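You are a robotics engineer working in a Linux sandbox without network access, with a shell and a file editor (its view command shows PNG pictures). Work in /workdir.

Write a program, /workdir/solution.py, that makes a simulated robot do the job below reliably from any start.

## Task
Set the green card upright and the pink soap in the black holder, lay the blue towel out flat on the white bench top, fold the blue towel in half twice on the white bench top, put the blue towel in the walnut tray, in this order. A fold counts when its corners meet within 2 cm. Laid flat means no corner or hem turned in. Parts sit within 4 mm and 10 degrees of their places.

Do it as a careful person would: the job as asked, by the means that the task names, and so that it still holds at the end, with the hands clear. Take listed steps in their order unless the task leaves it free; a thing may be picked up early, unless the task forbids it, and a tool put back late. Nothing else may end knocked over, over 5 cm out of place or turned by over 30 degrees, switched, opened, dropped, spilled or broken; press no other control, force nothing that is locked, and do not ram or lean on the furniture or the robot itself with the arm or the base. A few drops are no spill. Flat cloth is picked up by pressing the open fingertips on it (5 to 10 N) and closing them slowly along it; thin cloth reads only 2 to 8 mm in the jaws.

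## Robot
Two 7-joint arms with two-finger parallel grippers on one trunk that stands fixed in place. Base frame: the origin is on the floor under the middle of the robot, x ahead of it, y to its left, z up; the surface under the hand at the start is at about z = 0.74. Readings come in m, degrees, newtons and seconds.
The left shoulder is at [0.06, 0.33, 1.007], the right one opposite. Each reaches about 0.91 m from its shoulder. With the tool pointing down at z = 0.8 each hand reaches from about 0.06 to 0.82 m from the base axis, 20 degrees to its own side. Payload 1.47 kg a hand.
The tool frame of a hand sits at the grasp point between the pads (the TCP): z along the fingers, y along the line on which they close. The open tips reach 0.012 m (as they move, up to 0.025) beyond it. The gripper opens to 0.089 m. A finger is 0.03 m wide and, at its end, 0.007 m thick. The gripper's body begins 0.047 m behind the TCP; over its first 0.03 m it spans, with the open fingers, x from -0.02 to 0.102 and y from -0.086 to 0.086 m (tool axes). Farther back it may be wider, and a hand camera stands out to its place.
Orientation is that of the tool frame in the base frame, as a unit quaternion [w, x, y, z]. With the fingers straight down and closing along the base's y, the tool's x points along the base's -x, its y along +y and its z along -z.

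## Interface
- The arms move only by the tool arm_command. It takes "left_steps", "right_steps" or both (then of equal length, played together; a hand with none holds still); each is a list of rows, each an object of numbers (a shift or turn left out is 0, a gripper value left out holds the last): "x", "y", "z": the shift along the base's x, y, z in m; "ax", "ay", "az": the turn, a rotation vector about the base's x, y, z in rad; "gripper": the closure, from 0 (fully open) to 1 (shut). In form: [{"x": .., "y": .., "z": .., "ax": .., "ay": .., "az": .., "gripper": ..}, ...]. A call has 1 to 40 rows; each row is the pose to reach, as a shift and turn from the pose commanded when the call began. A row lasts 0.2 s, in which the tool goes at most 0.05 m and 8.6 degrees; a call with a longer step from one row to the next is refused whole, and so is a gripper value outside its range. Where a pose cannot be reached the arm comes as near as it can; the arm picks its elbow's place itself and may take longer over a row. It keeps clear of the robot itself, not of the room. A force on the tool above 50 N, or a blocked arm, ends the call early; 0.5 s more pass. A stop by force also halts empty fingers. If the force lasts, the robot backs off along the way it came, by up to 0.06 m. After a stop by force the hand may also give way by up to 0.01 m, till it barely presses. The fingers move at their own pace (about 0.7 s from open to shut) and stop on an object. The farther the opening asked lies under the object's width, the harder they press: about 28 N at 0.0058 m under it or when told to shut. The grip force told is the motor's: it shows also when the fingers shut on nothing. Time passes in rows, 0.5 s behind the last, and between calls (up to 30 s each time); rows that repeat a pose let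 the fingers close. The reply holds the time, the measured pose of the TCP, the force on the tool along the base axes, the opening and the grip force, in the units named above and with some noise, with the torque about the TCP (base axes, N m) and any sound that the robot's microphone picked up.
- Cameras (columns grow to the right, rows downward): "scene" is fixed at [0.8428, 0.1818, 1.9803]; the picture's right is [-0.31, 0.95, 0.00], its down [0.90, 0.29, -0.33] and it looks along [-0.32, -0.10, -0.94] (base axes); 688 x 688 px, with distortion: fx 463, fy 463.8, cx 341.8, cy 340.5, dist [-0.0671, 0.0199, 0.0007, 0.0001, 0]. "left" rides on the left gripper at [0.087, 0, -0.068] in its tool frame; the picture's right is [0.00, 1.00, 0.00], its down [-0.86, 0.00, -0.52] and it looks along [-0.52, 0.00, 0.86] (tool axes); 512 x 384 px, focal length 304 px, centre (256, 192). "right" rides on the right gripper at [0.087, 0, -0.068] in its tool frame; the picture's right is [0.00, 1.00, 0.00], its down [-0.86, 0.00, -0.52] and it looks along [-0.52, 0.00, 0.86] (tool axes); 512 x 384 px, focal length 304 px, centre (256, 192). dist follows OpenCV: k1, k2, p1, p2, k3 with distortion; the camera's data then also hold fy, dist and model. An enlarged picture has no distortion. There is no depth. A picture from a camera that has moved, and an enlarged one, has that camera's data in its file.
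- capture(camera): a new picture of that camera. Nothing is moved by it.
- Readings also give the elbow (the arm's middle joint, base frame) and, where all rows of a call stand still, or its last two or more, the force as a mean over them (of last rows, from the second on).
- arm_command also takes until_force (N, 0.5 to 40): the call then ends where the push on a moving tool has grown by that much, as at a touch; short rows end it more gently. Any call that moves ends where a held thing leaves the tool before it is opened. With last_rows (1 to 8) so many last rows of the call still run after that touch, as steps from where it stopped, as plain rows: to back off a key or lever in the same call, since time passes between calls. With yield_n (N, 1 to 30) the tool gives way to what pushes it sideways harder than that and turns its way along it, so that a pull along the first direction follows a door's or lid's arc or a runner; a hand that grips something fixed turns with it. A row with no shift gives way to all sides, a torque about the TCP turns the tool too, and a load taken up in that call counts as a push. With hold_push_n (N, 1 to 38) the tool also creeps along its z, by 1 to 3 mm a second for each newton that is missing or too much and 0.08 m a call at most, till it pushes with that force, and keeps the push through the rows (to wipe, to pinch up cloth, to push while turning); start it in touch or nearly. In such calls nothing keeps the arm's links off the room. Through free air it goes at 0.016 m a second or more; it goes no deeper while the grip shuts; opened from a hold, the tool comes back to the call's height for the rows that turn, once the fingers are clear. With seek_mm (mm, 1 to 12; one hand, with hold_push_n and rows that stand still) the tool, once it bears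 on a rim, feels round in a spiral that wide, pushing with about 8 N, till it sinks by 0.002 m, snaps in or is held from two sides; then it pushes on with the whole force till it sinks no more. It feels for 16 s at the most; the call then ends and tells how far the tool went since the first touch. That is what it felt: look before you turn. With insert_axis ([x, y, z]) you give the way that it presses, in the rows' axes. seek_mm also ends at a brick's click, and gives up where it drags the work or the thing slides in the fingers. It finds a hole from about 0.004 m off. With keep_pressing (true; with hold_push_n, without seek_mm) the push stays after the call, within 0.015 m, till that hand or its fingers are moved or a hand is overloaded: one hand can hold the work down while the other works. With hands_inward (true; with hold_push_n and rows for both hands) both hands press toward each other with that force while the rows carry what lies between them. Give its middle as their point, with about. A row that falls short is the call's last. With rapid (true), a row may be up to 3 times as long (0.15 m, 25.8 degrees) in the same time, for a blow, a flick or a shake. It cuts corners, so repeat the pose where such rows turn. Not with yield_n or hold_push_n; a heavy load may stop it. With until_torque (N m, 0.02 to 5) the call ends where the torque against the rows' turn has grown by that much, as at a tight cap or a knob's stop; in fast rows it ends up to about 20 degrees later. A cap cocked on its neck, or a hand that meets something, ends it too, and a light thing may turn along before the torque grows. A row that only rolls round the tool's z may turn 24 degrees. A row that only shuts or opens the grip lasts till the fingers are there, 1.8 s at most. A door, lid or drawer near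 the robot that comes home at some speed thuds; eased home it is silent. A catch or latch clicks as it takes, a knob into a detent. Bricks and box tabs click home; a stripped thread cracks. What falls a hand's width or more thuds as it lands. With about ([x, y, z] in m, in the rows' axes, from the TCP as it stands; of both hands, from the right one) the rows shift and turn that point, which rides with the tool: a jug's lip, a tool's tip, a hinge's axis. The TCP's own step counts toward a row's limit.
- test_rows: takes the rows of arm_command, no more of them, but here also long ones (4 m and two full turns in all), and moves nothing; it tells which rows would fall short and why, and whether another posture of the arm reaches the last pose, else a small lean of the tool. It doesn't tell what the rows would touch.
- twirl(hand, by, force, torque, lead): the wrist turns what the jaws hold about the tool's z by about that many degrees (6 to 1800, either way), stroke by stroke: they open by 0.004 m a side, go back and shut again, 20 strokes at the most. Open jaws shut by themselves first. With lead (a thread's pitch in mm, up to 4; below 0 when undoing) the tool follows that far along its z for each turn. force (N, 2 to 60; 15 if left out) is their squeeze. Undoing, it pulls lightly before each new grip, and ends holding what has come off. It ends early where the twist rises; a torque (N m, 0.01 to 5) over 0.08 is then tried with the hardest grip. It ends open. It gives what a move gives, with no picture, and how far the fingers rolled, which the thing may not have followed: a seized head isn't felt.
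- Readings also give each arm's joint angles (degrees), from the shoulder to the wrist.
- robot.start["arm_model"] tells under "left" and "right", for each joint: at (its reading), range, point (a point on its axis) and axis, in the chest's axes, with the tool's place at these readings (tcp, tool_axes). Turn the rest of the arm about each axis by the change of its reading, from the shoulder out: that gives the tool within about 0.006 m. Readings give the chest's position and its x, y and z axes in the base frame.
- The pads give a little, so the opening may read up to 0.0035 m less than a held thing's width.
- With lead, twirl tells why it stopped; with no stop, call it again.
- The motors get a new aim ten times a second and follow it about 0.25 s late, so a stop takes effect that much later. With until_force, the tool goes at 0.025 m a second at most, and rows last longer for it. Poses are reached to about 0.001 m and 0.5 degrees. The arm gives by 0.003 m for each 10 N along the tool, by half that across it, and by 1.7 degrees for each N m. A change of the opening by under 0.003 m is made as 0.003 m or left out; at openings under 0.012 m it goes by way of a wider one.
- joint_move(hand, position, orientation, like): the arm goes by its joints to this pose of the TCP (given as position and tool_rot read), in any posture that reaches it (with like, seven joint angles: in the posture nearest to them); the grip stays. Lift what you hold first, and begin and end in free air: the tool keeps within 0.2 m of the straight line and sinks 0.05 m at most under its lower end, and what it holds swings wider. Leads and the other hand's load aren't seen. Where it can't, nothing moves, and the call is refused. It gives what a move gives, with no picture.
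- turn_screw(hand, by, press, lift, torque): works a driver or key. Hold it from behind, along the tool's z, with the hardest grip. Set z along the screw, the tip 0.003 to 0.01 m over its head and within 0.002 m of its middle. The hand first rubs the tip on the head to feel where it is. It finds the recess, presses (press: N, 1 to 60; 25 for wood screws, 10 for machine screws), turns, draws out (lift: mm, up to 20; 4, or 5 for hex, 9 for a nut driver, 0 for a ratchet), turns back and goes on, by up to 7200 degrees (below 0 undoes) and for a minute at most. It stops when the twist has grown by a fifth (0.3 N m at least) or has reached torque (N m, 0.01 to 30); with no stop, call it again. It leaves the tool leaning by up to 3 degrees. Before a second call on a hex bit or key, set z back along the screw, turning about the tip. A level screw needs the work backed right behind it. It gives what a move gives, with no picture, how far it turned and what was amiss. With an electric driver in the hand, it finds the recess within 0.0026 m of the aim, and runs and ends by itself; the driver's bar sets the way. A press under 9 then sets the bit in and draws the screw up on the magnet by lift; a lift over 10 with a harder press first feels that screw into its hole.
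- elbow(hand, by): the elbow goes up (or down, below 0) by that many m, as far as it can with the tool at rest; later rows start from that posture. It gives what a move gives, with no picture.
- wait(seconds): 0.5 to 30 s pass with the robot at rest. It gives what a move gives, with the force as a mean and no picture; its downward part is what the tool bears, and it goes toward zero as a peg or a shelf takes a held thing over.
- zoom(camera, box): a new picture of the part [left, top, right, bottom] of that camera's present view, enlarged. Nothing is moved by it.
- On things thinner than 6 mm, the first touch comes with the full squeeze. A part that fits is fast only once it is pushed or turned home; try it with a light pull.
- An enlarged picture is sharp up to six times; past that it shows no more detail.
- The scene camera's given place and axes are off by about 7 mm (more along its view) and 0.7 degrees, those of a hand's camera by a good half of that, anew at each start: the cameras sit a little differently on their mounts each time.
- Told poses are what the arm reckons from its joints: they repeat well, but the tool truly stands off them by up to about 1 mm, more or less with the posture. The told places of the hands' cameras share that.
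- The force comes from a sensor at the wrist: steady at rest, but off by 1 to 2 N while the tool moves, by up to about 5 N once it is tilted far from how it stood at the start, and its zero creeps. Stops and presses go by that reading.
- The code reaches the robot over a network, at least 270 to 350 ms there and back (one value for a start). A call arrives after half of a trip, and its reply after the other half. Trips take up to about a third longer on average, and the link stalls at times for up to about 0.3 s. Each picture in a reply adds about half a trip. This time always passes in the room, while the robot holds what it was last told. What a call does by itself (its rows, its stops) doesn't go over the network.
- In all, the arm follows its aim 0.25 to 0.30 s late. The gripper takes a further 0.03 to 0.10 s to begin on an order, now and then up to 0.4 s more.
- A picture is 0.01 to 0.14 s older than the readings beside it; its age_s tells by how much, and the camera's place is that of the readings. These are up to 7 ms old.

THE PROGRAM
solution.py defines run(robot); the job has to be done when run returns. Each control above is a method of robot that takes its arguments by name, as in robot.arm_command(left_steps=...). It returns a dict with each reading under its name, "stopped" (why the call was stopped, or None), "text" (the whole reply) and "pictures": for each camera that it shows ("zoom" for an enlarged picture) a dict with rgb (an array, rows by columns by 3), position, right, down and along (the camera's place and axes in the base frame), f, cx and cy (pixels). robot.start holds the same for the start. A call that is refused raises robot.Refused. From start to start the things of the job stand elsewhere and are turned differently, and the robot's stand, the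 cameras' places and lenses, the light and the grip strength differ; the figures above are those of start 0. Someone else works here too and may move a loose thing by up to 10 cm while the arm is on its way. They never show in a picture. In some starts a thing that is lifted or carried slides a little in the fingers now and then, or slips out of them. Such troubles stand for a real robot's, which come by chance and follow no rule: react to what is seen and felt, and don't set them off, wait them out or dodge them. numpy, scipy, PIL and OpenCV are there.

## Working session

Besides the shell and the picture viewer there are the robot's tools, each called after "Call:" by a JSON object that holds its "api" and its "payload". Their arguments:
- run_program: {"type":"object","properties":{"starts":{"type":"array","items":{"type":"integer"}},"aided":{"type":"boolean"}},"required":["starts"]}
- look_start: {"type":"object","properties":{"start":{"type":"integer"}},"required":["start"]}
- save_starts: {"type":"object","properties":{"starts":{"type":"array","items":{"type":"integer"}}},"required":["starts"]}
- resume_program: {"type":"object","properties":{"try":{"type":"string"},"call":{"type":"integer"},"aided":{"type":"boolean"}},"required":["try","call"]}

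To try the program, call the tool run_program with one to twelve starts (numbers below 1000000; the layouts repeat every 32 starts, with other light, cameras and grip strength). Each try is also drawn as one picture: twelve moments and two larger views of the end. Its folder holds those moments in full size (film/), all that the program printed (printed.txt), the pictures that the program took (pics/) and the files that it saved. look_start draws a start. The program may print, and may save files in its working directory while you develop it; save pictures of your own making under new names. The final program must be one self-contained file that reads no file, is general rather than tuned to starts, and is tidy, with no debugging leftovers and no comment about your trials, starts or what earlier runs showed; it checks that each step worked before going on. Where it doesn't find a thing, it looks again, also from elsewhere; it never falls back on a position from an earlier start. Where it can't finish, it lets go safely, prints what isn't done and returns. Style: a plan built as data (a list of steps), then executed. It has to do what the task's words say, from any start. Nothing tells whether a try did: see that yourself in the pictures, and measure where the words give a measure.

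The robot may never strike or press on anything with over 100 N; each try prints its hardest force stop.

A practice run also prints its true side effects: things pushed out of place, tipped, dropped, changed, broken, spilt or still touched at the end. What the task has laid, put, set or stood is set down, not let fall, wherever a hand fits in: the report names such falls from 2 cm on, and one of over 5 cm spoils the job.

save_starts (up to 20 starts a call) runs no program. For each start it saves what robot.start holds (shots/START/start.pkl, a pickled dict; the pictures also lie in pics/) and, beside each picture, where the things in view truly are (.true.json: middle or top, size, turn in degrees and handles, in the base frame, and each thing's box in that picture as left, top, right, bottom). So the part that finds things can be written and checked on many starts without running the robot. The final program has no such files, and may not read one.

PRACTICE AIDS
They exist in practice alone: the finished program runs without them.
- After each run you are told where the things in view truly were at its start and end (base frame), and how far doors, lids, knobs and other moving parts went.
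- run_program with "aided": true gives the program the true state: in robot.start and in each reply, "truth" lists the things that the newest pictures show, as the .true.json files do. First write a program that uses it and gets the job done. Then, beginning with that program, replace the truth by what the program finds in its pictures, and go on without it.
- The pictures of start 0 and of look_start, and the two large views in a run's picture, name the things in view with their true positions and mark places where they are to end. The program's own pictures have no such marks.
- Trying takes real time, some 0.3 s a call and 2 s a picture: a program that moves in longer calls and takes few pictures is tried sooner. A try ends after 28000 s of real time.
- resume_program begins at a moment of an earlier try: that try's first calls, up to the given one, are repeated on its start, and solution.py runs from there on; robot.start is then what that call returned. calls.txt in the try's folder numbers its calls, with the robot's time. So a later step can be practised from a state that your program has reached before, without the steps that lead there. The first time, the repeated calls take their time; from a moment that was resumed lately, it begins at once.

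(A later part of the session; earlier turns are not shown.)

```bash
cd /workdir && cat src/a_base.py src/b_rig.py
```

```text
import math
from copy import copy
from functools import cached_property, partial
from itertools import cycle, permutations, product, takewhile
from typing import Callable, NamedTuple

import cv2
import numpy as np
from scipy import ndimage
from scipy.spatial import KDTree, distance_matrix
from scipy.spatial.transform import Rotation

HANDS = ("left", "right")
UP = np.array([0.0, 0.0, 1.0])
MAX_OPENING = 0.089
TIPS = 0.025
TOP = 0.74


# ---------------------------------------------------------------- geometry

def other(hand):
    return HANDS[1 - HANDS.index(hand)]


def unit(v):
    v = np.asarray(v, float)
    return v / max(np.linalg.norm(v), 1e-12)


def wrap(angle, period=360.0):
    return (angle + period / 2) % period - period / 2


def direction(angle):
    return np.array([math.cos(math.radians(angle)), math.sin(math.radians(angle))])


def angle_of(v):
    return math.degrees(math.atan2(v[1], v[0]))


def across(v):
    return np.array([-v[1], v[0]])


def at_height(xy, z):
    return np.array([xy[0], xy[1], z], float)


def turn(vector):
    return cv2.Rodrigues(np.asarray(vector, float))[0]


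def turn_vector(matrix):
    return Rotation.from_matrix(matrix).as_rotvec()


def tool_axes(heading, lean=(0.0, 0.0)):
    """Fingers down with the camera side towards `heading`, then the tips swung along `lean` (degrees)."""
    x = at_height(direction(heading), 0.0)
    upright = np.column_stack([x, np.cross(-UP, x), -UP])
    return turn(np.radians([lean[1], -lean[0], 0.0])) @ upright


def tip_reach(opening):
    """How far the fingertips stand beyond the tool point."""
    return TIPS - 0.013 * (opening / MAX_OPENING) ** 2


def box_corners(box):
    return np.array(list(product(*np.transpose(box))))


class Frame:
    """A place with three axes."""

    def __init__(self, origin, axes):
        self.origin, self.axes = np.array(origin, float), np.array(axes, float)

    @classmethod
    def level(cls, origin, yaw):
        return cls(origin, turn(UP * math.radians(yaw)))

    @property
    def yaw(self):
        return angle_of(self.axes[:, 0])

    @property
    def tilt(self):
        return math.degrees(math.acos(min(1.0, abs(self.axes[2, 2]))))

    def outward(self, points):
        return np.asarray(points, float) @ self.axes.T + self.origin

    def inward(self, points):
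        return (np.asarray(points, float) - self.origin) @ self.axes

    def inverse(self):
        return Frame(self.inward(np.zeros(3)), self.axes.T)

    def __matmul__(self, other):
        return Frame(self.outward(other.origin), self.axes @ other.axes)


class Chain:
    """Kinematics of one arm."""

    def __init__(self, model, chest, chest_axes):
        frame = np.array(chest_axes, float).T
        self.zero = np.radians(model["at"])
        self.limits = np.radians(model["range"])
        self.points = np.array(model["point"]) @ frame.T + chest
        self.axes = np.array([unit(frame @ a) for a in model["axis"]])
        self.tcp = frame @ model["tcp"] + chest
        self.tool = Rotation.from_matrix(frame @ np.array(model["tool_axes"]).T).as_matrix()
        self.shoulder = self.points[0]
        self.spin = np.sign(self.axes[0][2])

    def forward(self, q):
        rot, shift = np.eye(3), np.zeros(3)
        points, axes = np.empty((7, 3)), np.empty((7, 3))
        for i in range(7):
            points[i], axes[i] = rot @ self.points[i] + shift, rot @ self.axes[i]
            step = turn(axes[i] * (q[i] - self.zero[i]))
            rot, shift = step @ rot, step @ (shift - points[i]) + points[i]
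        return rot @ self.tcp + shift, rot @ self.tool, points, axes

    def azimuth(self, position):
        return angle_of(np.asarray(position)[:2] - self.shoulder[:2])

    def overreach(self, tips, leans):
        """By how much fingertips at a place are too far for the arm, or too near, with each of these leans of the fingers."""
        leans = np.radians(leans)
        size = np.linalg.norm(leans, axis=-1, keepdims=True)
        offset = tips - self.shoulder
        along = np.concatenate([leans * np.sinc(size / np.pi), -np.cos(size)], -1) @ offset
        wrist = np.hypot(along - 0.272, np.sqrt(offset @ offset - along ** 2) - 0.076)
        return np.abs(wrist - np.clip(wrist, 0.165, 0.625))

    def solve(self, position, axes, seed=None):
        """Elbow-up joint angles for a pose, or None."""
        if seed is None:
            azimuth = self.azimuth(position)
            roll = self.spin * wrap(azimuth - angle_of(axes[:, 0]))
            seed = np.radians([self.spin * azimuth, 20.0, 0.0, 100.0, 0.0, 80.0, roll])
        q = np.array(seed, float)
        for _ in range(40):
            tcp, tool, points, joint_axes = self.forward(q)
            error = np.r_[position - tcp, 0.3 * cv2.Rodrigues(axes @ tool.T)[0].ravel(), -0.02 * q[2]]
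            if np.linalg.norm(error[:6]) < 3e-4 and abs(q[2]) < 0.02:
                return q
            jacobian = np.vstack([np.cross(joint_axes, tcp - points).T, 0.3 * joint_axes.T, 0.02 * np.eye(7)[2]])
            step = np.linalg.solve(jacobian.T @ jacobian + 1e-5 * np.eye(7), jacobian.T @ error)
            q = np.clip(q + step * min(1.0, 0.4 / np.abs(step).max()), self.limits[:, 0] + 0.05, self.limits[:, 1] - 0.05)
            q[3] = max(q[3], math.radians(32.0))
        return None


# ---------------------------------------------------------------- the robot

class Trouble(Exception):
    """A step did not go as planned."""


class Pose:
    """A hand's place: where its shut fingertips are, the heading of its camera side, the fingers' lean, the opening."""

    BALLS = np.array([(0.0, 0.0, 0.0, 0.03), (0.0, -0.03, -0.05, 0.03), (0.0, 0.03, -0.05, 0.03), (0.085, 0.0, -0.07, 0.03),
                      (0.0, 0.0, -0.1, 0.05), (0.0, 0.0, -0.17, 0.055), (0.0, 0.0, -0.24, 0.06)])

    def __init__(self, position, heading, lean=(0.0, 0.0), opening=None):
        self.position = np.array(position, float)
        self.heading = float(heading)
        self.lean = np.array(lean, float)
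        self.opening = opening

    @classmethod
    def of(cls, tool):
        fingers = tool.axes[:, 2]
        lean = unit(fingers[:2]) * math.degrees(math.atan2(np.linalg.norm(fingers[:2]), -fingers[2]))
        upright = turn(np.radians([-lean[1], lean[0], 0.0])) @ tool.axes
        return cls(tool.origin + TIPS * fingers, angle_of(upright[:, 0]), lean)

    @cached_property
    def axes(self):
        return tool_axes(self.heading, self.lean)

    @property
    def tcp(self):
        return self.position - TIPS * self.axes[:, 2]

    @property
    def tool(self):
        return Frame(self.tcp, self.axes)

    def but(self, shift=(0.0, 0.0, 0.0), z=None, **changes):
        fields = dict(position=self.position, heading=self.heading, lean=self.lean, opening=None)
        fields.update(changes)
        pose = Pose(**fields)
        pose.position += shift
        if z is not None:
            pose.position[2] = z
        return pose

    def clearance(self, points, opening):
        """The least distance from the hand, with its camera, to these points."""
        if not len(points):
            return 1.0
        local, half = self.tool.inward(points), opening / 2
        local[:, 1] = np.abs(local[:, 1])
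        parts = np.array([[(-0.016, 0.0, -0.03), (0.016, half + 0.012, tip_reach(opening))],
                          [(-0.02, 0.0, -0.2), (0.02, half + 0.042, -0.022)],
                          [(-0.04, 0.0, -0.2), (0.105, 0.045, -0.047)]])
        outside = np.maximum(parts[:, :1] - local, local - parts[:, 1:])
        return float((np.linalg.norm(np.maximum(outside, 0), axis=2) + np.minimum(outside.max(2), 0)).min())


class Rig:
    """The robot's calls, with its newest readings."""

    def __init__(self, robot):
        self.robot = robot
        self.state, self.loads = dict(robot.start), {}
        chest = np.array(self.state["chest position"], float)
        self.chain = {h: Chain(robot.start["arm_model"][h], chest, self.state["chest axes"]) for h in HANDS}

    def call(self, control, **arguments):
        reply = getattr(self.robot, control)(**arguments)
        self.state.update(reply)
        return reply

    def tool(self, hand):
        w, x, y, z = self.state[hand + "_tool_rot"]
        return Frame(self.state[hand + "_position"], Rotation.from_quat([x, y, z, w]).as_matrix())

    def pose(self, hand):
        return Pose.of(self.tool(hand))

    def position(self, hand):
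        return self.pose(hand).position

    def opening(self, hand):
        return self.state[hand + "_opening"]

    def force(self, hand):
        return np.array(self.state[hand + "_ft_force"], float)

    def joints(self, hand):
        return np.array(self.state[hand + "_joint angles"], float)

    def solids(self, hand):
        """Sets of points whose hulls hold the arm's links, the hand and its camera."""
        joints, tool = self.chain[hand].forward(np.radians(self.joints(hand)))[2], self.tool(hand)
        ball = 0.068 * np.array([unit(way) for way in product((-1, 0, 1), repeat=3)])
        line = [joints[0], joints[3], joints[4], joints[5], joints[6], tool.outward(UP * -0.14)]
        links = [np.vstack([a + ball, b + ball]) for a, b in zip(line, line[1:])]
        parts = [[(-0.02, -0.03, -0.05), (0.02, 0.03, TIPS)], [(-0.04, -0.065, -0.14), (0.04, 0.065, -0.03)],
                 [(0.0, -0.025, -0.1), (0.115, 0.025, -0.045)]]
        return links + [tool.outward(box_corners(part)) for part in parts]

    def roll(self, hand, pose):
        """The wrist's turn away from its middle."""
        return wrap(pose.heading - self.chain[hand].azimuth(pose.position))

    def leaning(self, hand, pose, line=None):
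        """The pose with the fingers swung out or in, along `line` if given, as far as the arm needs to reach it."""
        outward = unit((pose.position - self.chain[hand].shoulder)[:2])
        way = outward if line is None else line * np.copysign(1.0, line @ outward)
        leans = pose.lean + np.outer(sorted(range(55, -26, -1), key=abs), way)
        return pose.but(lean=leans[np.argmin(self.chain[hand].overreach(pose.position, leans))], opening=pose.opening)

    def gap(self, poses, forearms=True):
        """The room between the arms, with these hands at these poses and any other where it is."""
        balls = []
        for hand, chain in self.chain.items():
            pose = poses.get(hand) or self.pose(hand)
            balls.append(np.column_stack([pose.tool.outward(Pose.BALLS[:, :3]), Pose.BALLS[:, 3]]))
            joints = chain.solve(pose.tcp, pose.axes) if forearms else None
            if joints is not None:
                elbow, wrist = chain.forward(joints)[2][[3, 5]]
                balls[-1] = np.vstack([balls[-1], np.insert(np.linspace(elbow, wrist, 8), 3, 0.06, axis=1)])
        return (distance_matrix(balls[0][:, :3], balls[1][:, :3]) - balls[0][:, 3:] - balls[1][:, 3]).min()

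    def between(self, hand, a, b, share):
        """The pose part way from a to b, with the wrist turning the way that its range allows."""
        chain = self.chain[hand]
        sweep = wrap(chain.azimuth(b.position) - chain.azimuth(a.position)) + self.roll(hand, b) - self.roll(hand, a)
        return Pose(a.position + share * (b.position - a.position), a.heading + share * sweep,
                    a.lean + share * (b.lean - a.lean), b.opening)

    def sample(self, paths, speed):
        """Poses one row apart along the hands' paths."""
        last = {h: self.pose(h) for h in paths}
        rows = {h: [] for h in paths}
        for leg in range(max(len(p) for p in paths.values())):
            goals = {h: p[min(leg, len(p) - 1)] for h, p in paths.items()}
            count = 1
            for h, goal in goals.items():
                half = self.between(h, last[h], goal, 0.5)
                spin = 2 * math.hypot(half.heading - last[h].heading, np.linalg.norm(half.lean - last[h].lean))
                shift = np.linalg.norm(goal.position - last[h].position) + TIPS * math.radians(spin) * 0.5
                count = max(count, math.ceil(shift / min(0.2 * speed, 0.045)), math.ceil(spin / 7.5))
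            for h, goal in goals.items():
                rows[h] += [self.between(h, last[h], goal, (i + 1) / count) for i in range(count)]
            last = goals
        return rows

    @staticmethod
    def row(pose, tool):
        values = np.r_[pose.tcp - tool.origin, turn_vector(pose.axes @ tool.axes.T)]
        row = dict(zip(("x", "y", "z", "ax", "ay", "az"), values.tolist()))
        if pose.opening is not None:
            row["gripper"] = float(np.clip(1.0 - pose.opening / MAX_OPENING, 0.0, 1.0))
        return row

    def miss(self, hand, pose):
        """How far the hand is from a pose, in rows."""
        tool = self.tool(hand)
        spin = np.degrees(np.linalg.norm(turn_vector(pose.axes @ tool.axes.T)))
        return max(np.linalg.norm(pose.tcp - tool.origin) / 0.05, spin / 8.6)

    def play(self, rows, **options):
        """Sends poses as rows, in as few calls as may be. Returns why the arms stopped, or None."""
        rows = {h: list(poses) for h, poses in rows.items()}
        while all(rows.values()):
            gap = max(self.miss(h, poses[0]) for h, poses in rows.items())
            if gap > 1.8:
                return "an arm fell short"
            steps = {}
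            for h, poses in rows.items():
                if gap > 0.98:
                    poses.insert(0, self.between(h, self.pose(h), poses[0], 0.5))
                tool = self.tool(h)
                near = takewhile(lambda p: np.linalg.norm(turn_vector(p.axes @ tool.axes.T)) < 2.8, poses[:40])
                steps[h] = [self.row(pose, tool) for pose in near]
            count = min(len(s) for s in steps.values())
            reply = self.call("arm_command", **{h + "_steps": s[:count] for h, s in steps.items()}, **options)
            if reply["stopped"]:
                for hand in rows:
                    if f"({hand} hand): the held thing left" in reply["stopped"]:
                        self.loads.pop(hand, None)
                return reply["stopped"]
            rows = {h: poses[count:] for h, poses in rows.items()}
        return None

    def move(self, paths, speed=0.235, **options):
        rows = self.sample(paths, speed)
        room = min(self.gap(dict(zip(rows, poses)), False) for poses in zip(*rows.values()))
        if room < min(0.005, self.gap({}, False) - 0.002):
            return "the hands would meet"
        return self.play(rows, **options)

    def go(self, paths, speed=0.235):
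        """A move that has to arrive."""
        stopped = self.move(paths, speed)
        if stopped or any(self.miss(h, path[-1]) > 0.4 for h, path in paths.items()):
            raise Trouble(stopped or "an arm fell short")

    def route(self, hand, goal, height):
        """Up to a safe height, over, and down to the goal."""
        start, goal = self.pose(hand), self.leaning(hand, goal)
        if np.linalg.norm((goal.position - start.position)[:2]) < 0.012 and abs(wrap(goal.heading - start.heading)) < 6:
            return [goal] * 3
        return [self.leaning(hand, start.but(z=max(height, start.position[2]))),
                self.leaning(hand, goal.but(z=max(height, goal.position[2]), opening=goal.opening)), goal]

    def travel(self, goals, height=TOP + 0.13):
        self.go({h: self.route(h, goal, height) for h, goal in goals.items()})

    def grip(self, openings):
        self.play({h: [self.pose(h).but(opening=opening)] for h, opening in openings.items()})

    def rise(self, hands, z, speed=0.18):
        low = [h for h in hands if self.position(h)[2] < z - 0.005]
        if low:
            self.play(self.sample({h: [self.leaning(h, self.pose(h).but(z=z))] for h in low}, speed))

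    def raise_elbows(self, hands):
        for hand in hands:
            if abs(np.sin(np.radians(self.joints(hand)[1:3])).prod()) > 0.22:
                self.call("elbow", hand=hand, by=0.3)

    def unwind(self, hand, pose):
        """Goes to a pose by the joints, ending with the elbow up."""
        self.rise([hand], TOP + 0.18)
        if self.position(hand)[2] < TOP + 0.14:
            raise Trouble(f"the {hand} hand cannot rise")
        joints = self.chain[hand].solve(pose.tcp, pose.axes)
        x, y, z, w = Rotation.from_matrix(pose.axes).as_quat().tolist()
        try:
            self.call("joint_move", hand=hand, position=pose.tcp.tolist(), orientation=[w, x, y, z],
                      like=np.degrees(joints).tolist())
        except self.robot.Refused:
            self.move({hand: [pose]})
```

```bash
cd /workdir && cat src/h_cloth.py
```

```text
# ---------------------------------------------------------------- handling cloth

SIDE = {"left": 1, "right": -1}


class Room:
    """The free part of the bench."""

    def __init__(self, station):
        self.bench = station.bench
        self.shoulders = {h: chain.shoulder[:2] for h, chain in station.rig.chain.items()}
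        self.grid = grid = Grid(self.bench.low - 0.4, self.bench.high + 0.3, 0.004)
        cells = np.insert(grid.places(np.ones(grid.shape, bool)), 2, TOP, axis=1)
        clutter = KDTree(np.vstack([station.clutter, (9, 9)])).query(cells[:, :2], distance_upper_bound=0.02)[0] < 0.01
        holder, tray = (np.all(np.abs(station.where(shape).inward(cells)[:, :2]) < shape.size[:2] / 2 + extra, axis=1)
                        for shape, extra in ((HOLDER, 0.006), (TRAY, 0.0)))
        self.space, self.headroom = self.distances(clutter | holder | tray), self.distances(clutter | holder)

    def distances(self, taken):
        taken = ndimage.binary_fill_holes(taken.reshape(self.grid.shape))
        return (ndimage.distance_transform_edt(~taken) - ndimage.distance_transform_edt(taken)) * self.grid.cell

    def apart(self, places):
        """How far the arms, seen from above, keep from each other with the hands at these places."""
        gaps = []
        for hand in HANDS:
            arm, point = places[hand] - self.shoulders[hand], places[other(hand)] - self.shoulders[hand]
            share = np.clip(np.sum(arm * point, 1) / np.sum(arm * arm, 1), 0.0, 1.0)
            crossed = (SIDE[hand] * (arm[:, 0] * point[:, 1] - arm[:, 1] * point[:, 0]) > 0) & (share < 1)
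            gaps.append(np.linalg.norm(point - share[:, None] * arm, axis=1) * np.where(crossed, -1, 1))
        return np.min(gaps, axis=0)

    def site(self, length, widths, reaches, pairs=(), yaws=range(-45, 46, 5), overhang=0.0, bare=None):
        """The best place for a patch of cloth with these widths along its length, after its cost.

        Each of `reaches` is a hand, a point of the patch and how far from the shoulder that may lie at most;
        each of `pairs` gives points at which the two hands have to be at once. The back end may overhang the bench.
        Where `bare` is given, only that point has to lie on the bare bench, and the rest may lie over the tray."""
        patch = np.array(list(product(np.linspace(-0.5, 0.5, 13), repeat=2)))
        patch *= np.column_stack([np.full(len(patch), length), np.interp(patch[:, 0], np.linspace(-0.5, 0.5, len(widths)), widths)])
        centres = self.bench.low + np.array(list(product(np.arange(0.08, 0.42, 0.01), np.arange(0.3, 1.05, 0.01))))
        centres = centres[self.grid.read(self.space, centres) > 0.4 * self.grid.read(self.space, centres).max()]
        options = []
        for yaw in yaws:
            axes = turn(UP * math.radians(yaw))[:2, :2]
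            points = centres[:, None] + patch @ axes.T
            space = self.grid.read(self.space, points).min(1)
            margin = self.bench.margin(points[:, patch[:, 0] >= overhang - length / 2]).min(1)
            cost = 3 * np.maximum(0.06 - space, 0) + 0.002 * abs(wrap(yaw, 180)) + 4 * np.maximum(0.29 - points[..., 0].min(1), 0)
            if bare is not None:
                space = np.minimum(self.grid.read(self.headroom, points).min(1) - 0.01,
                                   self.grid.read(self.space, centres + axes @ bare) - 0.06)
                margin = np.minimum(margin, self.bench.margin(centres + axes @ bare) - 0.05)
            cost += (100 * np.maximum(0.008 - space, 0) + 400 * np.maximum(-0.01 - space, 0)
                     + 100 * np.maximum(0.015 - margin, 0) + 3 * np.maximum(0.05 - margin, 0))
            for hand, point, limit in reaches:
                reach = np.linalg.norm(centres + axes @ point - self.shoulders[hand], axis=1)
                cost += 2 * np.maximum(reach - limit + 0.1, 0) + 25 * np.abs(reach - np.clip(reach, 0.29, limit))
            for pair in pairs:
                cost += 15 * np.maximum(0.2 - self.apart({h: centres + axes @ point for h, point in pair.items()}), 0)
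            options.append((cost.min(), yaw, centres[cost.argmin()]))
        cost, yaw, centre = min(options, key=lambda option: option[0])
        return cost, Frame.level(at_height(centre, TOP), yaw)


class Pinch:
    """Where and how cloth is taken. The fingers close across `hem`, which points from the grip along the held edge.

    The hand shifts by `sweep` while they close, so that one finger can stand still."""

    def __init__(self, place, hem, opening=0.05, force=8.0, tilt=(0.0, 0.0), height=0.008, sweep=(0.0, 0.0)):
        self.place, self.hem, self.tilt, self.sweep = (np.array(v, float) for v in (place, hem, tilt, sweep))
        self.opening, self.force, self.height = opening, force, height

    @classmethod
    def at(cls, corner, along):
        """Across the one of a corner's hems that runs nearest to `along`."""
        hem, side = sorted(corner.edges, key=lambda edge: -edge @ along)
        return cls(corner.tip + 0.019 * hem + 0.021 * side, hem)


class Cloth:
    """Sees, pinches, carries and lays the towel."""

    def __init__(self, station):
        self.station, self.rig, self.eyes = station, station.rig, station.eyes
        self.holding = station.pinching
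        self.centre, self.yaw = None, 0.0
        self.tray_slid = self.layered = False

    def make_room(self, points, wanted):
        """Slides the tray a little aside, but only once, where it is nearer to these points than is wanted. Returns whether."""
        tray = self.station.where(TRAY)
        local = tray.inward(np.insert(points, 2, TOP, axis=1))[:, :2]
        way, room = -np.sign(local[:, 1].mean()) * tray.axes[:, 1], Room(self.station)
        log('  tray gap', np.linalg.norm(np.maximum(np.abs(local) - TRAY.size[:2] / 2, 0), axis=1).min())  # DEV
        if (self.tray_slid or np.linalg.norm(np.maximum(np.abs(local) - TRAY.size[:2] / 2, 0), axis=1).min() > wanted
                or room.grid.read(room.headroom, TRAY.points(tray) + 0.04 * way).min() < 0.005):
            return False

        def fingers():
            return Pinch((self.station.where(TRAY).origin + 0.065 * way)[:2], way[:2], 0.07, height=0.005)

        _, facing, hand = min((*self.approach(h, fingers()), h) for h in HANDS)
        self.hover({hand: fingers()}, {hand: facing})
        self.station.look_again(TRAY)
        pose = self.pose_for(hand, fingers(), facing)
        self.rig.go({hand: [pose.but(UP * 0.03)]})
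        if not self.rig.move({hand: [pose]}, 0.025, until_force=4):
            self.tray_slid = True
            self.rig.go({hand: [self.rig.leaning(hand, pose.but(shift * way), way[:2]) for shift in (0.06, 0.045)]}, 0.04)
        self.rig.rise([hand], TOP + 0.14)
        self.station.survey()
        return True

    def park(self, but=(), back=0.0):
        self.station.park([h for h in HANDS if h not in self.holding and h not in but], back)

    def look(self, z=TOP + 0.005):
        """The towel's silhouette in the scene camera, with the free hands out of the way."""
        self.park()
        for _ in range(3):
            if self.centre is None:
                self.centre = self.find()
            view = self.eyes.look("scene", self.station.level_points(self.centre - 0.27, self.centre + 0.27, 2))
            outline = Outline(view, self.centre, 0.36, z)
            dev_outline(self, view, outline)  # DEV
            if outline.area < 0.008:
                self.centre = None
                continue
            self.centre = (outline.border.min(0) + outline.border.max(0)) / 2
            if view.inside(view.project(np.insert(outline.border, 2, TOP, axis=1)), 3).mean() > 0.97:
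                break
        if self.centre is None:
            raise Trouble("the blue towel is not to be seen")
        self.station.heap = outline.points[::9]
        return outline

    def sheet(self, z):
        """The silhouette of the flat or folded towel, and its corners."""
        outline = self.look(z)
        corners = outline.sheet(self.yaw)
        self.yaw = angle_of(corners[2].tip + corners[3].tip - corners[0].tip - corners[1].tip)
        return outline, corners

    def find(self):
        bench = self.station.bench
        for back in (0.0, 0.1):
            self.park(back=back)
            outline = Outline(self.eyes.look("scene"), (bench.low + bench.high) / 2, 0.72)
            if outline.area > 0.008:
                return outline.points.mean(0)
        raise Trouble("the blue towel is not to be seen")

    def pose_for(self, hand, pinch, facing):
        """The open fingertips just over the cloth, both equally high unless the pinch has a tilt."""
        pose = Pose(at_height(pinch.place, TOP + pinch.height), angle_of(pinch.hem) + facing, pinch.tilt, pinch.opening)
        pose = self.rig.leaning(hand, pose, pinch.hem)
        return pose.but(UP * 0.012 * abs(pose.axes[2, 0]), opening=pinch.opening)

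    def passable(self, hand, pose):
        """The pose, leaning as the arm needs it and raised over what stands on the bench."""
        obstacles = self.station.obstacles()
        for lift in np.arange(0.0, 0.06, 0.004):
            raised = self.rig.leaning(hand, pose.but(UP * lift))
            if raised.clearance(obstacles, 0.05) > 0.008:
                break
        if lift: log('  raised', hand, lift)  # DEV
        return raised

    def effort(self, hand, pose):
        roll = abs(self.rig.roll(hand, pose))
        return (roll / 180 + 0.3 * max(roll - 160, 0) + 10 * (roll > 172) + (np.linalg.norm(pose.lean) / 14) ** 2
                + 2000 * self.rig.chain[hand].overreach(pose.position, pose.lean))

    def approach(self, hand, pinch):
        """The better way round for the hand at a pinch, after its cost; above 10 it is not to be had."""
        options, obstacles = [], self.station.obstacles()
        for facing in (180, 0):
            pose = self.pose_for(hand, pinch, facing)
            cost = (self.effort(hand, pose) + (facing == 0) + 1500 * max(0.008 - pose.clearance(obstacles, pinch.opening), 0)
                    + 500 * max(0.022 - self.station.bench.margin(pinch.place), 0))
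            options.append((cost + (self.hindrance({hand: pose}) if other(hand) in self.holding else 0.0), facing))
        return min(options)

    def hindrance(self, poses):
        """What it costs that the arms come close to each other at these poses, or over them."""
        return 250 * max(0.05 - min(self.rig.gap({h: pose.but(UP * z) for h, pose in poses.items()}) for z in (0.0, 0.11)), 0)

    def crowding(self, pinches):
        return self.hindrance({h: self.pose_for(h, pinch, self.approach(h, pinch)[1]) for h, pinch in pinches.items()})

    def close_look(self, hand, corner, z=TOP + 0.005, within=0.035):
        """A corner as the hand's camera shows it, or None where it is not near its expected place."""
        view = self.eyes.look(hand, self.station.level_points(corner.tip - within - 0.04, corner.tip + within + 0.04, 2))
        outline = Outline(view, corner.tip, within + 0.065, z)
        near = [c for c in outline.corners if np.linalg.norm(c.tip - corner.tip) < within and c.inward @ corner.inward > 0.85]
        dev_corner(self, hand, view, outline, corner, near)  # DEV
        return near[0] if near else None

    def close_looks(self, corners, hands, z, within=0.035, needed=None):
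        """Two corners as these hands' cameras show them; one that is not seen has moved with the other."""
        seen = {h: self.close_look(h, corner, z, within) if h in hands else None for h, corner in corners.items()}
        if not (seen[needed] if needed else any(seen.values())):
            raise Trouble("a corner of the towel is not where it was")
        return {h: seen[h] or corner.moved(seen[other(h)].tip - corners[other(h)].tip) for h, corner in corners.items()}

    def layers(self, camera, corner, z):
        """At a corner of the folded towel: the tip of the top layer, and the tips that stand out furthest."""
        middle = corner.tip + 0.025 * corner.inward
        view = self.eyes.look(camera, self.station.level_points(middle - 0.075, middle + 0.075, 2))
        top, outer = Outline(view, middle, 0.1, z).layers(corner.inward)
        dev_layers(self, camera, view, corner, z, top, outer)  # DEV
        return top, outer

    def hover(self, pinches, facings):
        self.park(but=pinches)
        self.rig.travel({h: self.pose_for(h, p, facings[h]).but(z=TOP + 0.1, opening=p.opening) for h, p in pinches.items()})

    def take_corners(self, corners, hems):
        """Hovers over corners, looks at them closely and pinches each across a hem. Returns them as last seen."""
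        pinches = {h: Pinch.at(corner, hems[h]) for h, corner in corners.items()}
        facings = {h: self.approach(h, pinch)[1] for h, pinch in pinches.items()}
        self.hover(pinches, facings)
        closer = {h: self.close_look(h, corner) for h, corner in corners.items()}
        if not all(closer.values()):
            raise Trouble("a corner of the towel is not where it was")
        self.pinch({h: Pinch.at(corner, hems[h]) for h, corner in closer.items()}, facings)
        return closer

    def pinch(self, pinches, facings, feel=False):
        """Lowers the open fingertips, presses them on the cloth and closes them slowly."""
        poses = {h: self.pose_for(h, pinch, facings[h]) for h, pinch in pinches.items()}
        above = {h: self.rig.leaning(h, pose.but(z=TOP + 0.06, opening=pose.opening)) for h, pose in poses.items()}
        self.rig.go({h: [above[h]] + [poses[h]] * (not feel) for h in poses}, 0.12)
        if feel:
            self.rig.move({h: [pose] for h, pose in poses.items()}, 0.025, until_force=3)
        shares = np.r_[np.zeros(4), np.linspace(0, 1, 10 if any(p.sweep.any() for p in pinches.values()) else 4)[1:]]
        rows = {h: [self.rig.pose(h).but(at_height(p.sweep * min(1.1 * share, 1), 0.0), opening=p.opening * (1 - share))
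                    for share in shares] for h, p in pinches.items()}
        self.holding.update(facings)
        self.rig.play(rows, hold_push_n=max(p.force for p in pinches.values()))
        show(self.rig, 'pinched lean %s' % [round(np.linalg.norm(p.lean)) for p in poses.values()])  # DEV
        self.check_grips()

    def walk(self, hand, pinch, facing, step):
        """Presses the open fingertips on the top layer and moves it by a step, first with one finger, then with the other."""
        pose, shares = self.pose_for(hand, pinch, facing), np.r_[np.zeros(3), np.linspace(0, 1, 11), 1.0]
        self.rig.go({hand: [pose]}, 0.12)
        self.rig.play({hand: [pose.but(at_height(step * share, 0.0), opening=pinch.opening - np.linalg.norm(step) * (1 - abs(1 - 2 * share)))
                              for share in shares]}, hold_push_n=pinch.force)
        self.rig.rise([hand], TOP + 0.1, 0.1)

    def empty_hands(self):
        return [h for h in self.holding if self.rig.opening(h) < 0.0018]

    def check_grips(self):
        if self.empty_hands():
            raise Trouble("the fingers hold no cloth")

    def let_go(self, hands, opening=0.05, sweep=np.zeros(3)):
        """Opens the hands and lifts them. With a sweep the rear fingers tip the held edge over that way."""
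        rows = {h: [self.rig.leaning(h, self.rig.pose(h).but(sweep * share, opening=opening))
                    for share in ((0.25, 0.5, 0.75, 1.0) if sweep.any() else (0.0, 0.0))] for h in hands}
        for hand in rows:
            self.holding.pop(hand, None)
        if rows:
            self.rig.play(rows)
            self.rig.rise(rows, TOP + 0.14)

    def put_down(self):
        """Lowers whatever cloth is held onto free bench and lets go of it."""
        self.let_go(self.empty_hands())
        try:
            if self.holding and (self.edge()[0][2] > TOP + 0.05 or self.station.bench.margin(self.edge()[0]) < 0.02):
                self.park()
                site = Room(self.station).site(0.34, [0.3], [(h, (0.1, SIDE[h] * 0.1), 0.7) for h in self.holding])[1]
                self.raise_grips()
                self.centre = site.origin[:2]
                self.carry(site, [(-0.05, 0.35), (0.1, 0.035)], 0.2 * (len(self.holding) - 1))
        finally:
            self.let_go(self.holding)

    def edge(self):
        """The middle, direction and span of what the hands hold."""
        places = [self.rig.position(h) for h in HANDS if h in self.holding]
        line = places[0] - places[-1]
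        return np.mean(places, 0), wrap(angle_of(line) - 90), np.linalg.norm(line[:2])

    def path(self, stops, twist=0.0):
        """The holding hands' poses through these stops: each a middle, a direction and a span of the held edge."""
        middle, yaw, span = self.edge()
        last, line = np.r_[middle, yaw if len(self.holding) == 2 else stops[0][1], span], []
        for index, (middle, yaw, span) in enumerate(stops):
            stop = np.r_[middle, yaw, span]
            count = math.ceil(max(np.linalg.norm((stop - last)[:3]) / 0.085, abs(stop[3] - last[3]) / 20, 1))
            line += [(last + share * (stop - last), (1 - share) * (index == 0)) for share in np.linspace(0, 1, count + 1)[1:]]
            last = stop
        paths = {}
        for hand, facing in self.holding.items():
            places = [stop[:3] + at_height(SIDE[hand] * stop[4] / 2 * across(direction(stop[3])), 0.0) for stop, _ in line]
            azimuths = np.array([self.rig.chain[hand].azimuth(place) for place in places])
            rolls = np.array([stop[3] for stop, _ in line]) - 90 * SIDE[hand] + facing + twist - azimuths
            rolls = np.unwrap(np.r_[self.rig.roll(hand, self.rig.pose(hand)), rolls], period=360)
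            rolls = np.clip(rolls[1:] + (rolls[0] - rolls[1]) * np.array([lag for _, lag in line]), -160, 160)
            paths[hand] = [self.passable(hand, Pose(*pose)) for pose in zip(places, azimuths + rolls)]
        return paths

    def carry(self, site, stops, span=0.0, twist=0.0):
        """Takes the held edge along a site's middle line, through stops given by their place along it and height."""
        self.rig.go(self.path([(site.outward((x, 0.0, z)), wrap(site.yaw, 180), span) for x, z in stops], twist), 0.22)
        self.check_grips()

    def raise_grips(self, z=TOP + 0.11):
        self.rig.go({h: [self.rig.leaning(h, self.rig.pose(h).but(z=max(z, self.rig.position(h)[2])))] for h in self.holding}, 0.15)
        self.rig.raise_elbows(self.holding)
        self.check_grips()

    def stretch(self, limit):
        """Draws the hands apart till the cloth is taut. Returns the span."""
        middle, yaw, _ = self.edge()
        stopped = self.rig.move(self.path([(middle, yaw, limit)]), 0.025, until_force=2)
        show(self.rig, f'stretched {self.edge()[2]:.3f}')  # DEV
        self.check_grips()
        return self.edge()[2] if stopped else limit
```

```bash
cd /workdir && cat src/i_flat.py
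```

```text
# ---------------------------------------------------------------- laying the towel out

class Spreader:
    """Lays the towel out flat: it finds its way to the two corners of a short hem, lifts them and draws the rest out."""

    SHORT, LONG = 0.31, 0.44   # the most that the grips on a short and on a long hem are apart
    HALF = np.array([LENGTH, WIDTH]) / 2

    def __init__(self, cloth):
        self.cloth, self.rig, self.station = cloth, cloth.rig, cloth.station
        self.twists = cycle((0, 70, -70, 180))
        self.doubts, self.failed = {}, []
        self.room = self.site = self.trails = self.kept = None

    def choose_site(self):
        self.room = Room(self.station)
        self.trails = {h: self.trail_site(h) for h in HANDS}
        reaches = [(h, (end * (LENGTH / 2 - 0.04), SIDE[h] * 0.13), limit) for h in HANDS for end, limit in ((1, 0.82), (-1, 0.72))]
        cost, self.site = self.room.site(LENGTH, [WIDTH], reaches)
        log('  flat site', round(cost, 2), self.site.origin[:2].round(2), round(self.site.yaw))  # DEV

    def trail_site(self, anchor):
        """Where one hand can draw the towel out behind it so that the other gets at its corners, after the cost."""
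        free = other(anchor)
        reaches = [(anchor, (0.21, 0.0), 0.68), (anchor, (-0.25, 0.0), 0.8), (free, (0.2, 0.0), 0.76), (free, (0.02, 0.0), 0.72)]
        pairs = [{anchor: (-0.25, 0.0), free: point} for point in ((0.02, 0.06), (0.02, -0.06), (0.2, 0.0))]
        return self.room.site(0.52, [0.1, 0.24, 0.24], reaches, pairs, range(-180, 180, 10), 0.09)

    def wide_site(self, anchor, span):
        """Where the hands can lay a long hem or a diagonal so that the free hand then gets at the next corner, after the cost."""
        widths, options = [0.24 if span > self.LONG else span + 0.04, span + 0.04], []
        for way in (-1, 1):
            ends = [{h: (x, SIDE[h] * way * span / 2) for h in HANDS} for x in (-0.19, 0.13)]
            corner = (-0.1, SIDE[anchor] * way * (widths[0] / 2 - 0.02))
            reaches = [(h, end[h], limit) for h in HANDS for end, limit in zip(ends, (0.85, 0.8))] + [(other(anchor), corner, 0.77)]
            yaws = np.arange(-60, 61, 10) + 90 * (1 - way)
            options.append(self.room.site(0.29, widths, reaches, ends + [{**ends[1], other(anchor): corner}], yaws, bare=corner))
        return min(options, key=lambda option: option[0])

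    def cost(self, hand, corner, along):
        tried = sum(np.linalg.norm(place - corner.tip) < 0.012 for place in self.failed)
        return self.cloth.approach(hand, Pinch.at(corner, along))[0] + corner.doubt + 3 * tried

    def take(self, corners, hems):
        self.failed += [corner.tip for corner in corners.values()]
        self.doubts.update({h: corner.doubt for h, corner in corners.items()})
        self.doubts.update({h: corner.doubt for h, corner in self.cloth.take_corners(corners, hems).items()})
        self.cloth.raise_grips()
        self.failed.clear()
        dev_held(self.cloth)  # DEV

    def take_pair(self, outline):
        """Takes two free corners, if there are such; best those that a whole short hem joins."""
        options = []
        for left, right in product([c for c in outline.corners if c.doubt < 2.5], repeat=2):
            span, along = np.linalg.norm(right.tip - left.tip), unit(right.tip - left.tip)
            if span > 0.19 and along[1] < 0.4:
                corners, hems = {"left": left, "right": right}, {"left": along, "right": -along}
                cost = (sum(self.cost(h, corners[h], hems[h]) + corners[h].doubt + 10 * (1 - (corners[h].edges @ hems[h]).max())
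                            for h in HANDS) + 3 * (1 + along[1]) + 80 * max(0.28 - span, 0) + 4 * (span > self.SHORT)
                        + self.cloth.crowding({h: Pinch.at(corners[h], hems[h]) for h in HANDS}))
                options.append((cost, corners, hems))
        cost, corners, hems = min(options, key=lambda option: option[0], default=(99, None, None))
        log('  pair', round(cost, 1), np.round([o[0] for o in options], 1))  # DEV
        if cost < 16:
            self.take(corners, hems)
        return cost < 16

    def handicap(self, hand):
        """How much worse this hand is placed than the other to draw the towel out."""
        return 2 * max(self.trails[hand][0] - self.trails[other(hand)][0], 0)

    def take_on_top(self, pinches):
        """Makes the handiest of these pinches on top of the heap. Returns the hand."""
        options = [(*self.cloth.approach(h, pinch), h, pinch) for h in HANDS for pinch in pinches]
        _, facing, hand, pinch = min(options, key=lambda option: option[0] + self.handicap(option[2]))
        self.cloth.hover({hand: pinch}, {hand: facing})
        self.cloth.pinch({hand: pinch}, {hand: facing}, feel=True)
        return hand

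    def peel(self):
        """Takes the top layer alone at the open corner of a folded towel."""
        self.cloth.layered = False
        corner = self.cloth.sheet(TOP + 0.012)[1][3]
        tip = self.cloth.layers("scene", corner, TOP + 0.015)[0]
        hand = self.take_on_top([Pinch(tip + 0.02 * hem + 0.026 * side, hem, 0.04, 5.0) for hem, side in permutations(corner.edges)])
        self.doubts[hand] = 1.0
        self.cloth.raise_grips()
        dev_held(self.cloth)  # DEV

    def take_first(self, outline):
        """Takes a free corner, if there is one."""
        options = [(self.cost(h, c, hem) + self.handicap(h), h, c, hem) for h in HANDS for c in outline.corners for hem in c.edges]
        cost, hand, corner, hem = min(options, key=lambda option: option[0], default=(99, None, None, None))
        if cost < 10:
            self.take({hand: corner}, {hand: hem})
        return cost < 10

    def take_second(self, outline, reach=1.0, limit=17):
        """Takes another corner with the free hand, best one that a short hem joins to the held one."""
        anchor, = self.cloth.holding
        hand, held, options = other(anchor), self.rig.position(anchor)[:2], []
        for corner in outline.corners:
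            span = np.linalg.norm(held - corner.tip)
            for hem in corner.edges if 0.16 < span < reach and corner.doubt < 5 else []:
                joined = hem @ unit(held - corner.tip) > 0.85
                cost = corner.doubt + 2 * (not joined) + 4 * (span > self.SHORT) + 60 * max(0.225 - span, 0)
                options.append((cost + self.cost(hand, corner, hem), corner, hem))
        cost, corner, hem = min(options, key=lambda option: option[0], default=(99, None, None))
        dev_trail(self.cloth, outline, 'second')  # DEV
        log('  second', round(cost, 1), np.round([o[0] for o in options], 1))  # DEV
        if cost < limit:
            self.take({hand: corner}, {hand: hem})
        return cost < limit

    def haul(self, outline):
        """Draws the heap to where both hands get at it, and so also changes its shape."""
        goal = self.room.site(0.34, [0.3], [(h, (0.1, 0.0), 0.68) for h in HANDS])[1].origin[:2]
        depth = ndimage.distance_transform_edt(outline.mask) * outline.grid.cell
        places = outline.grid.places((depth > 0.025) & (depth < 0.035))
        middle = outline.points.mean(0)
        way = goal - middle if np.linalg.norm(goal - middle) > 0.05 else direction(np.random.uniform(0, 360)) * 0.08
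        hand = self.take_on_top([Pinch(places[np.argmax(places @ way)], direction(angle), 0.06) for angle in (0, 45, 90, 135)])
        pose = self.rig.pose(hand).but(lean=(0.0, 0.0))
        self.rig.go({hand: [self.rig.leaning(hand, pose.but(at_height(way * share, 0.0), z=TOP + z))
                            for share, z in ((0.1, 0.07), (0.9, 0.07), (1.0, 0.03))]}, 0.15)
        self.cloth.let_go([hand])

    def trail(self):
        """Lets the towel hang from one corner and draws it out over the bench."""
        anchor, = self.cloth.holding
        site = self.trails[anchor][1]
        self.cloth.park()
        self.cloth.raise_grips()
        self.cloth.carry(site, [(0.21, 0.55), (0.2, 0.5), (-0.2, 0.08), (-0.25, 0.04)], twist=next(self.twists) * -SIDE[anchor])
        self.cloth.centre = site.origin[:2]

    def hang(self):
        """Lifts the two held corners and finds out how far apart they are."""
        start = max(-0.29, 0.2 - self.site.origin[0])
        self.cloth.carry(self.site, [(-0.1, 0.3), (start, 0.46)], float(np.clip(self.cloth.edge()[2] - 0.02, 0.2, 0.36)))
        return self.cloth.stretch(0.5)

    def lay_wide(self, span):
        """Lays a long hem or a diagonal down, so that the other corners show, and keeps one end of it."""
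        sites = {h: self.wide_site(h, span) for h in HANDS}
        self.kept = min(HANDS, key=lambda h: sites[h][0] + self.doubts[h] + (h == self.kept))
        log('  wide', self.kept, {h: (round(c, 1), s.origin[:2].round(2).tolist(), round(s.yaw)) for h, (c, s) in sites.items()})  # DEV
        site, drop = sites[self.kept][1], 0.27 if span < self.LONG else 0.23
        stops = [(-0.17, 0.4), (-0.19, drop + 0.01), (-0.1, drop - 0.025), (-0.04, drop - 0.08), (0.09, 0.06), (0.13, 0.025)]
        self.cloth.carry(site, stops, span - 0.01)
        self.cloth.centre = site.origin[:2]
        self.cloth.let_go([other(self.kept)])

    def draw_out(self, span):
        """Draws the towel, held by a short hem, away from the robot onto the bench; its lower hem meets the top trailing."""
        start, end = self.site.inward(self.cloth.edge()[0])[0], LENGTH / 2 - 0.045
        stops = [(start + 0.01, 0.43), (start + 0.12, 0.395), (start + 0.2, 0.33), (end - 0.05, 0.06), (end, 0.014)]
        self.cloth.carry(self.site, stops, span - 0.006)
        self.cloth.let_go(HANDS, sweep=0.035 * self.site.axes[:, 0])
        self.cloth.centre, self.cloth.yaw = self.site.origin[:2], wrap(self.site.yaw, 180)

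    def advance(self):
        """One move towards a flat towel, by what the hands hold. Returns whether it ended with the towel drawn out."""
        if self.cloth.layered:
            self.peel()
        elif not self.cloth.holding:
            outline = self.cloth.look()
            if not self.take_pair(outline) and not self.take_first(outline):
                self.haul(outline)
        elif len(self.cloth.holding) == 1:
            self.trail()
            self.take_second(self.cloth.look())
        else:
            span = self.hang()
            if span < 0.285:
                self.draw_out(span)
                return True
            self.lay_wide(span)
            outline = self.cloth.look()
            spare = sum(corner.doubt < 1 for corner in outline.corners) > 1
            if not self.take_second(outline, self.SHORT, 7 if spare else 14) and spare:
                self.cloth.let_go(list(self.cloth.holding))
        return False

    def lies_flat(self):
        outline, corners = self.cloth.sheet(TOP + 0.005)
        tips = np.array([corner.tip for corner in corners])
        spans = np.linalg.norm(tips[[0, 1, 2, 3, 0, 1]] - tips[[1, 2, 3, 0, 2, 3]], axis=1)
        full = np.array([WIDTH, LENGTH] * 2 + [math.hypot(WIDTH, LENGTH)] * 2)
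        scale = np.clip(np.median(spans / full), 0.985, 1.015)
        filled = outline.area / cv2.contourArea(tips.astype(np.float32))
        log('  flat?', ((spans / scale - full) * 1000).round(), round(scale, 3), round(filled, 3))  # DEV
        dev_measure(self, tips)  # DEV
        return np.all(np.abs(spans / scale - full) < 0.013) and 0.96 < filled < 1.04

    def spread(self):
        self.choose_site()
        if self.cloth.make_room(self.site.outward(self.station.level_points(-self.HALF, self.HALF) - UP * TOP)[:, :2], 0.022):
            self.choose_site()
        for _ in range(12):
            try:
                if self.advance():
                    return
            except Trouble as trouble:
                show(self.rig, f'trouble {trouble}')  # DEV
                self.cloth.let_go(self.cloth.empty_hands())
        raise Trouble("no short hem of the towel could be taken")
```

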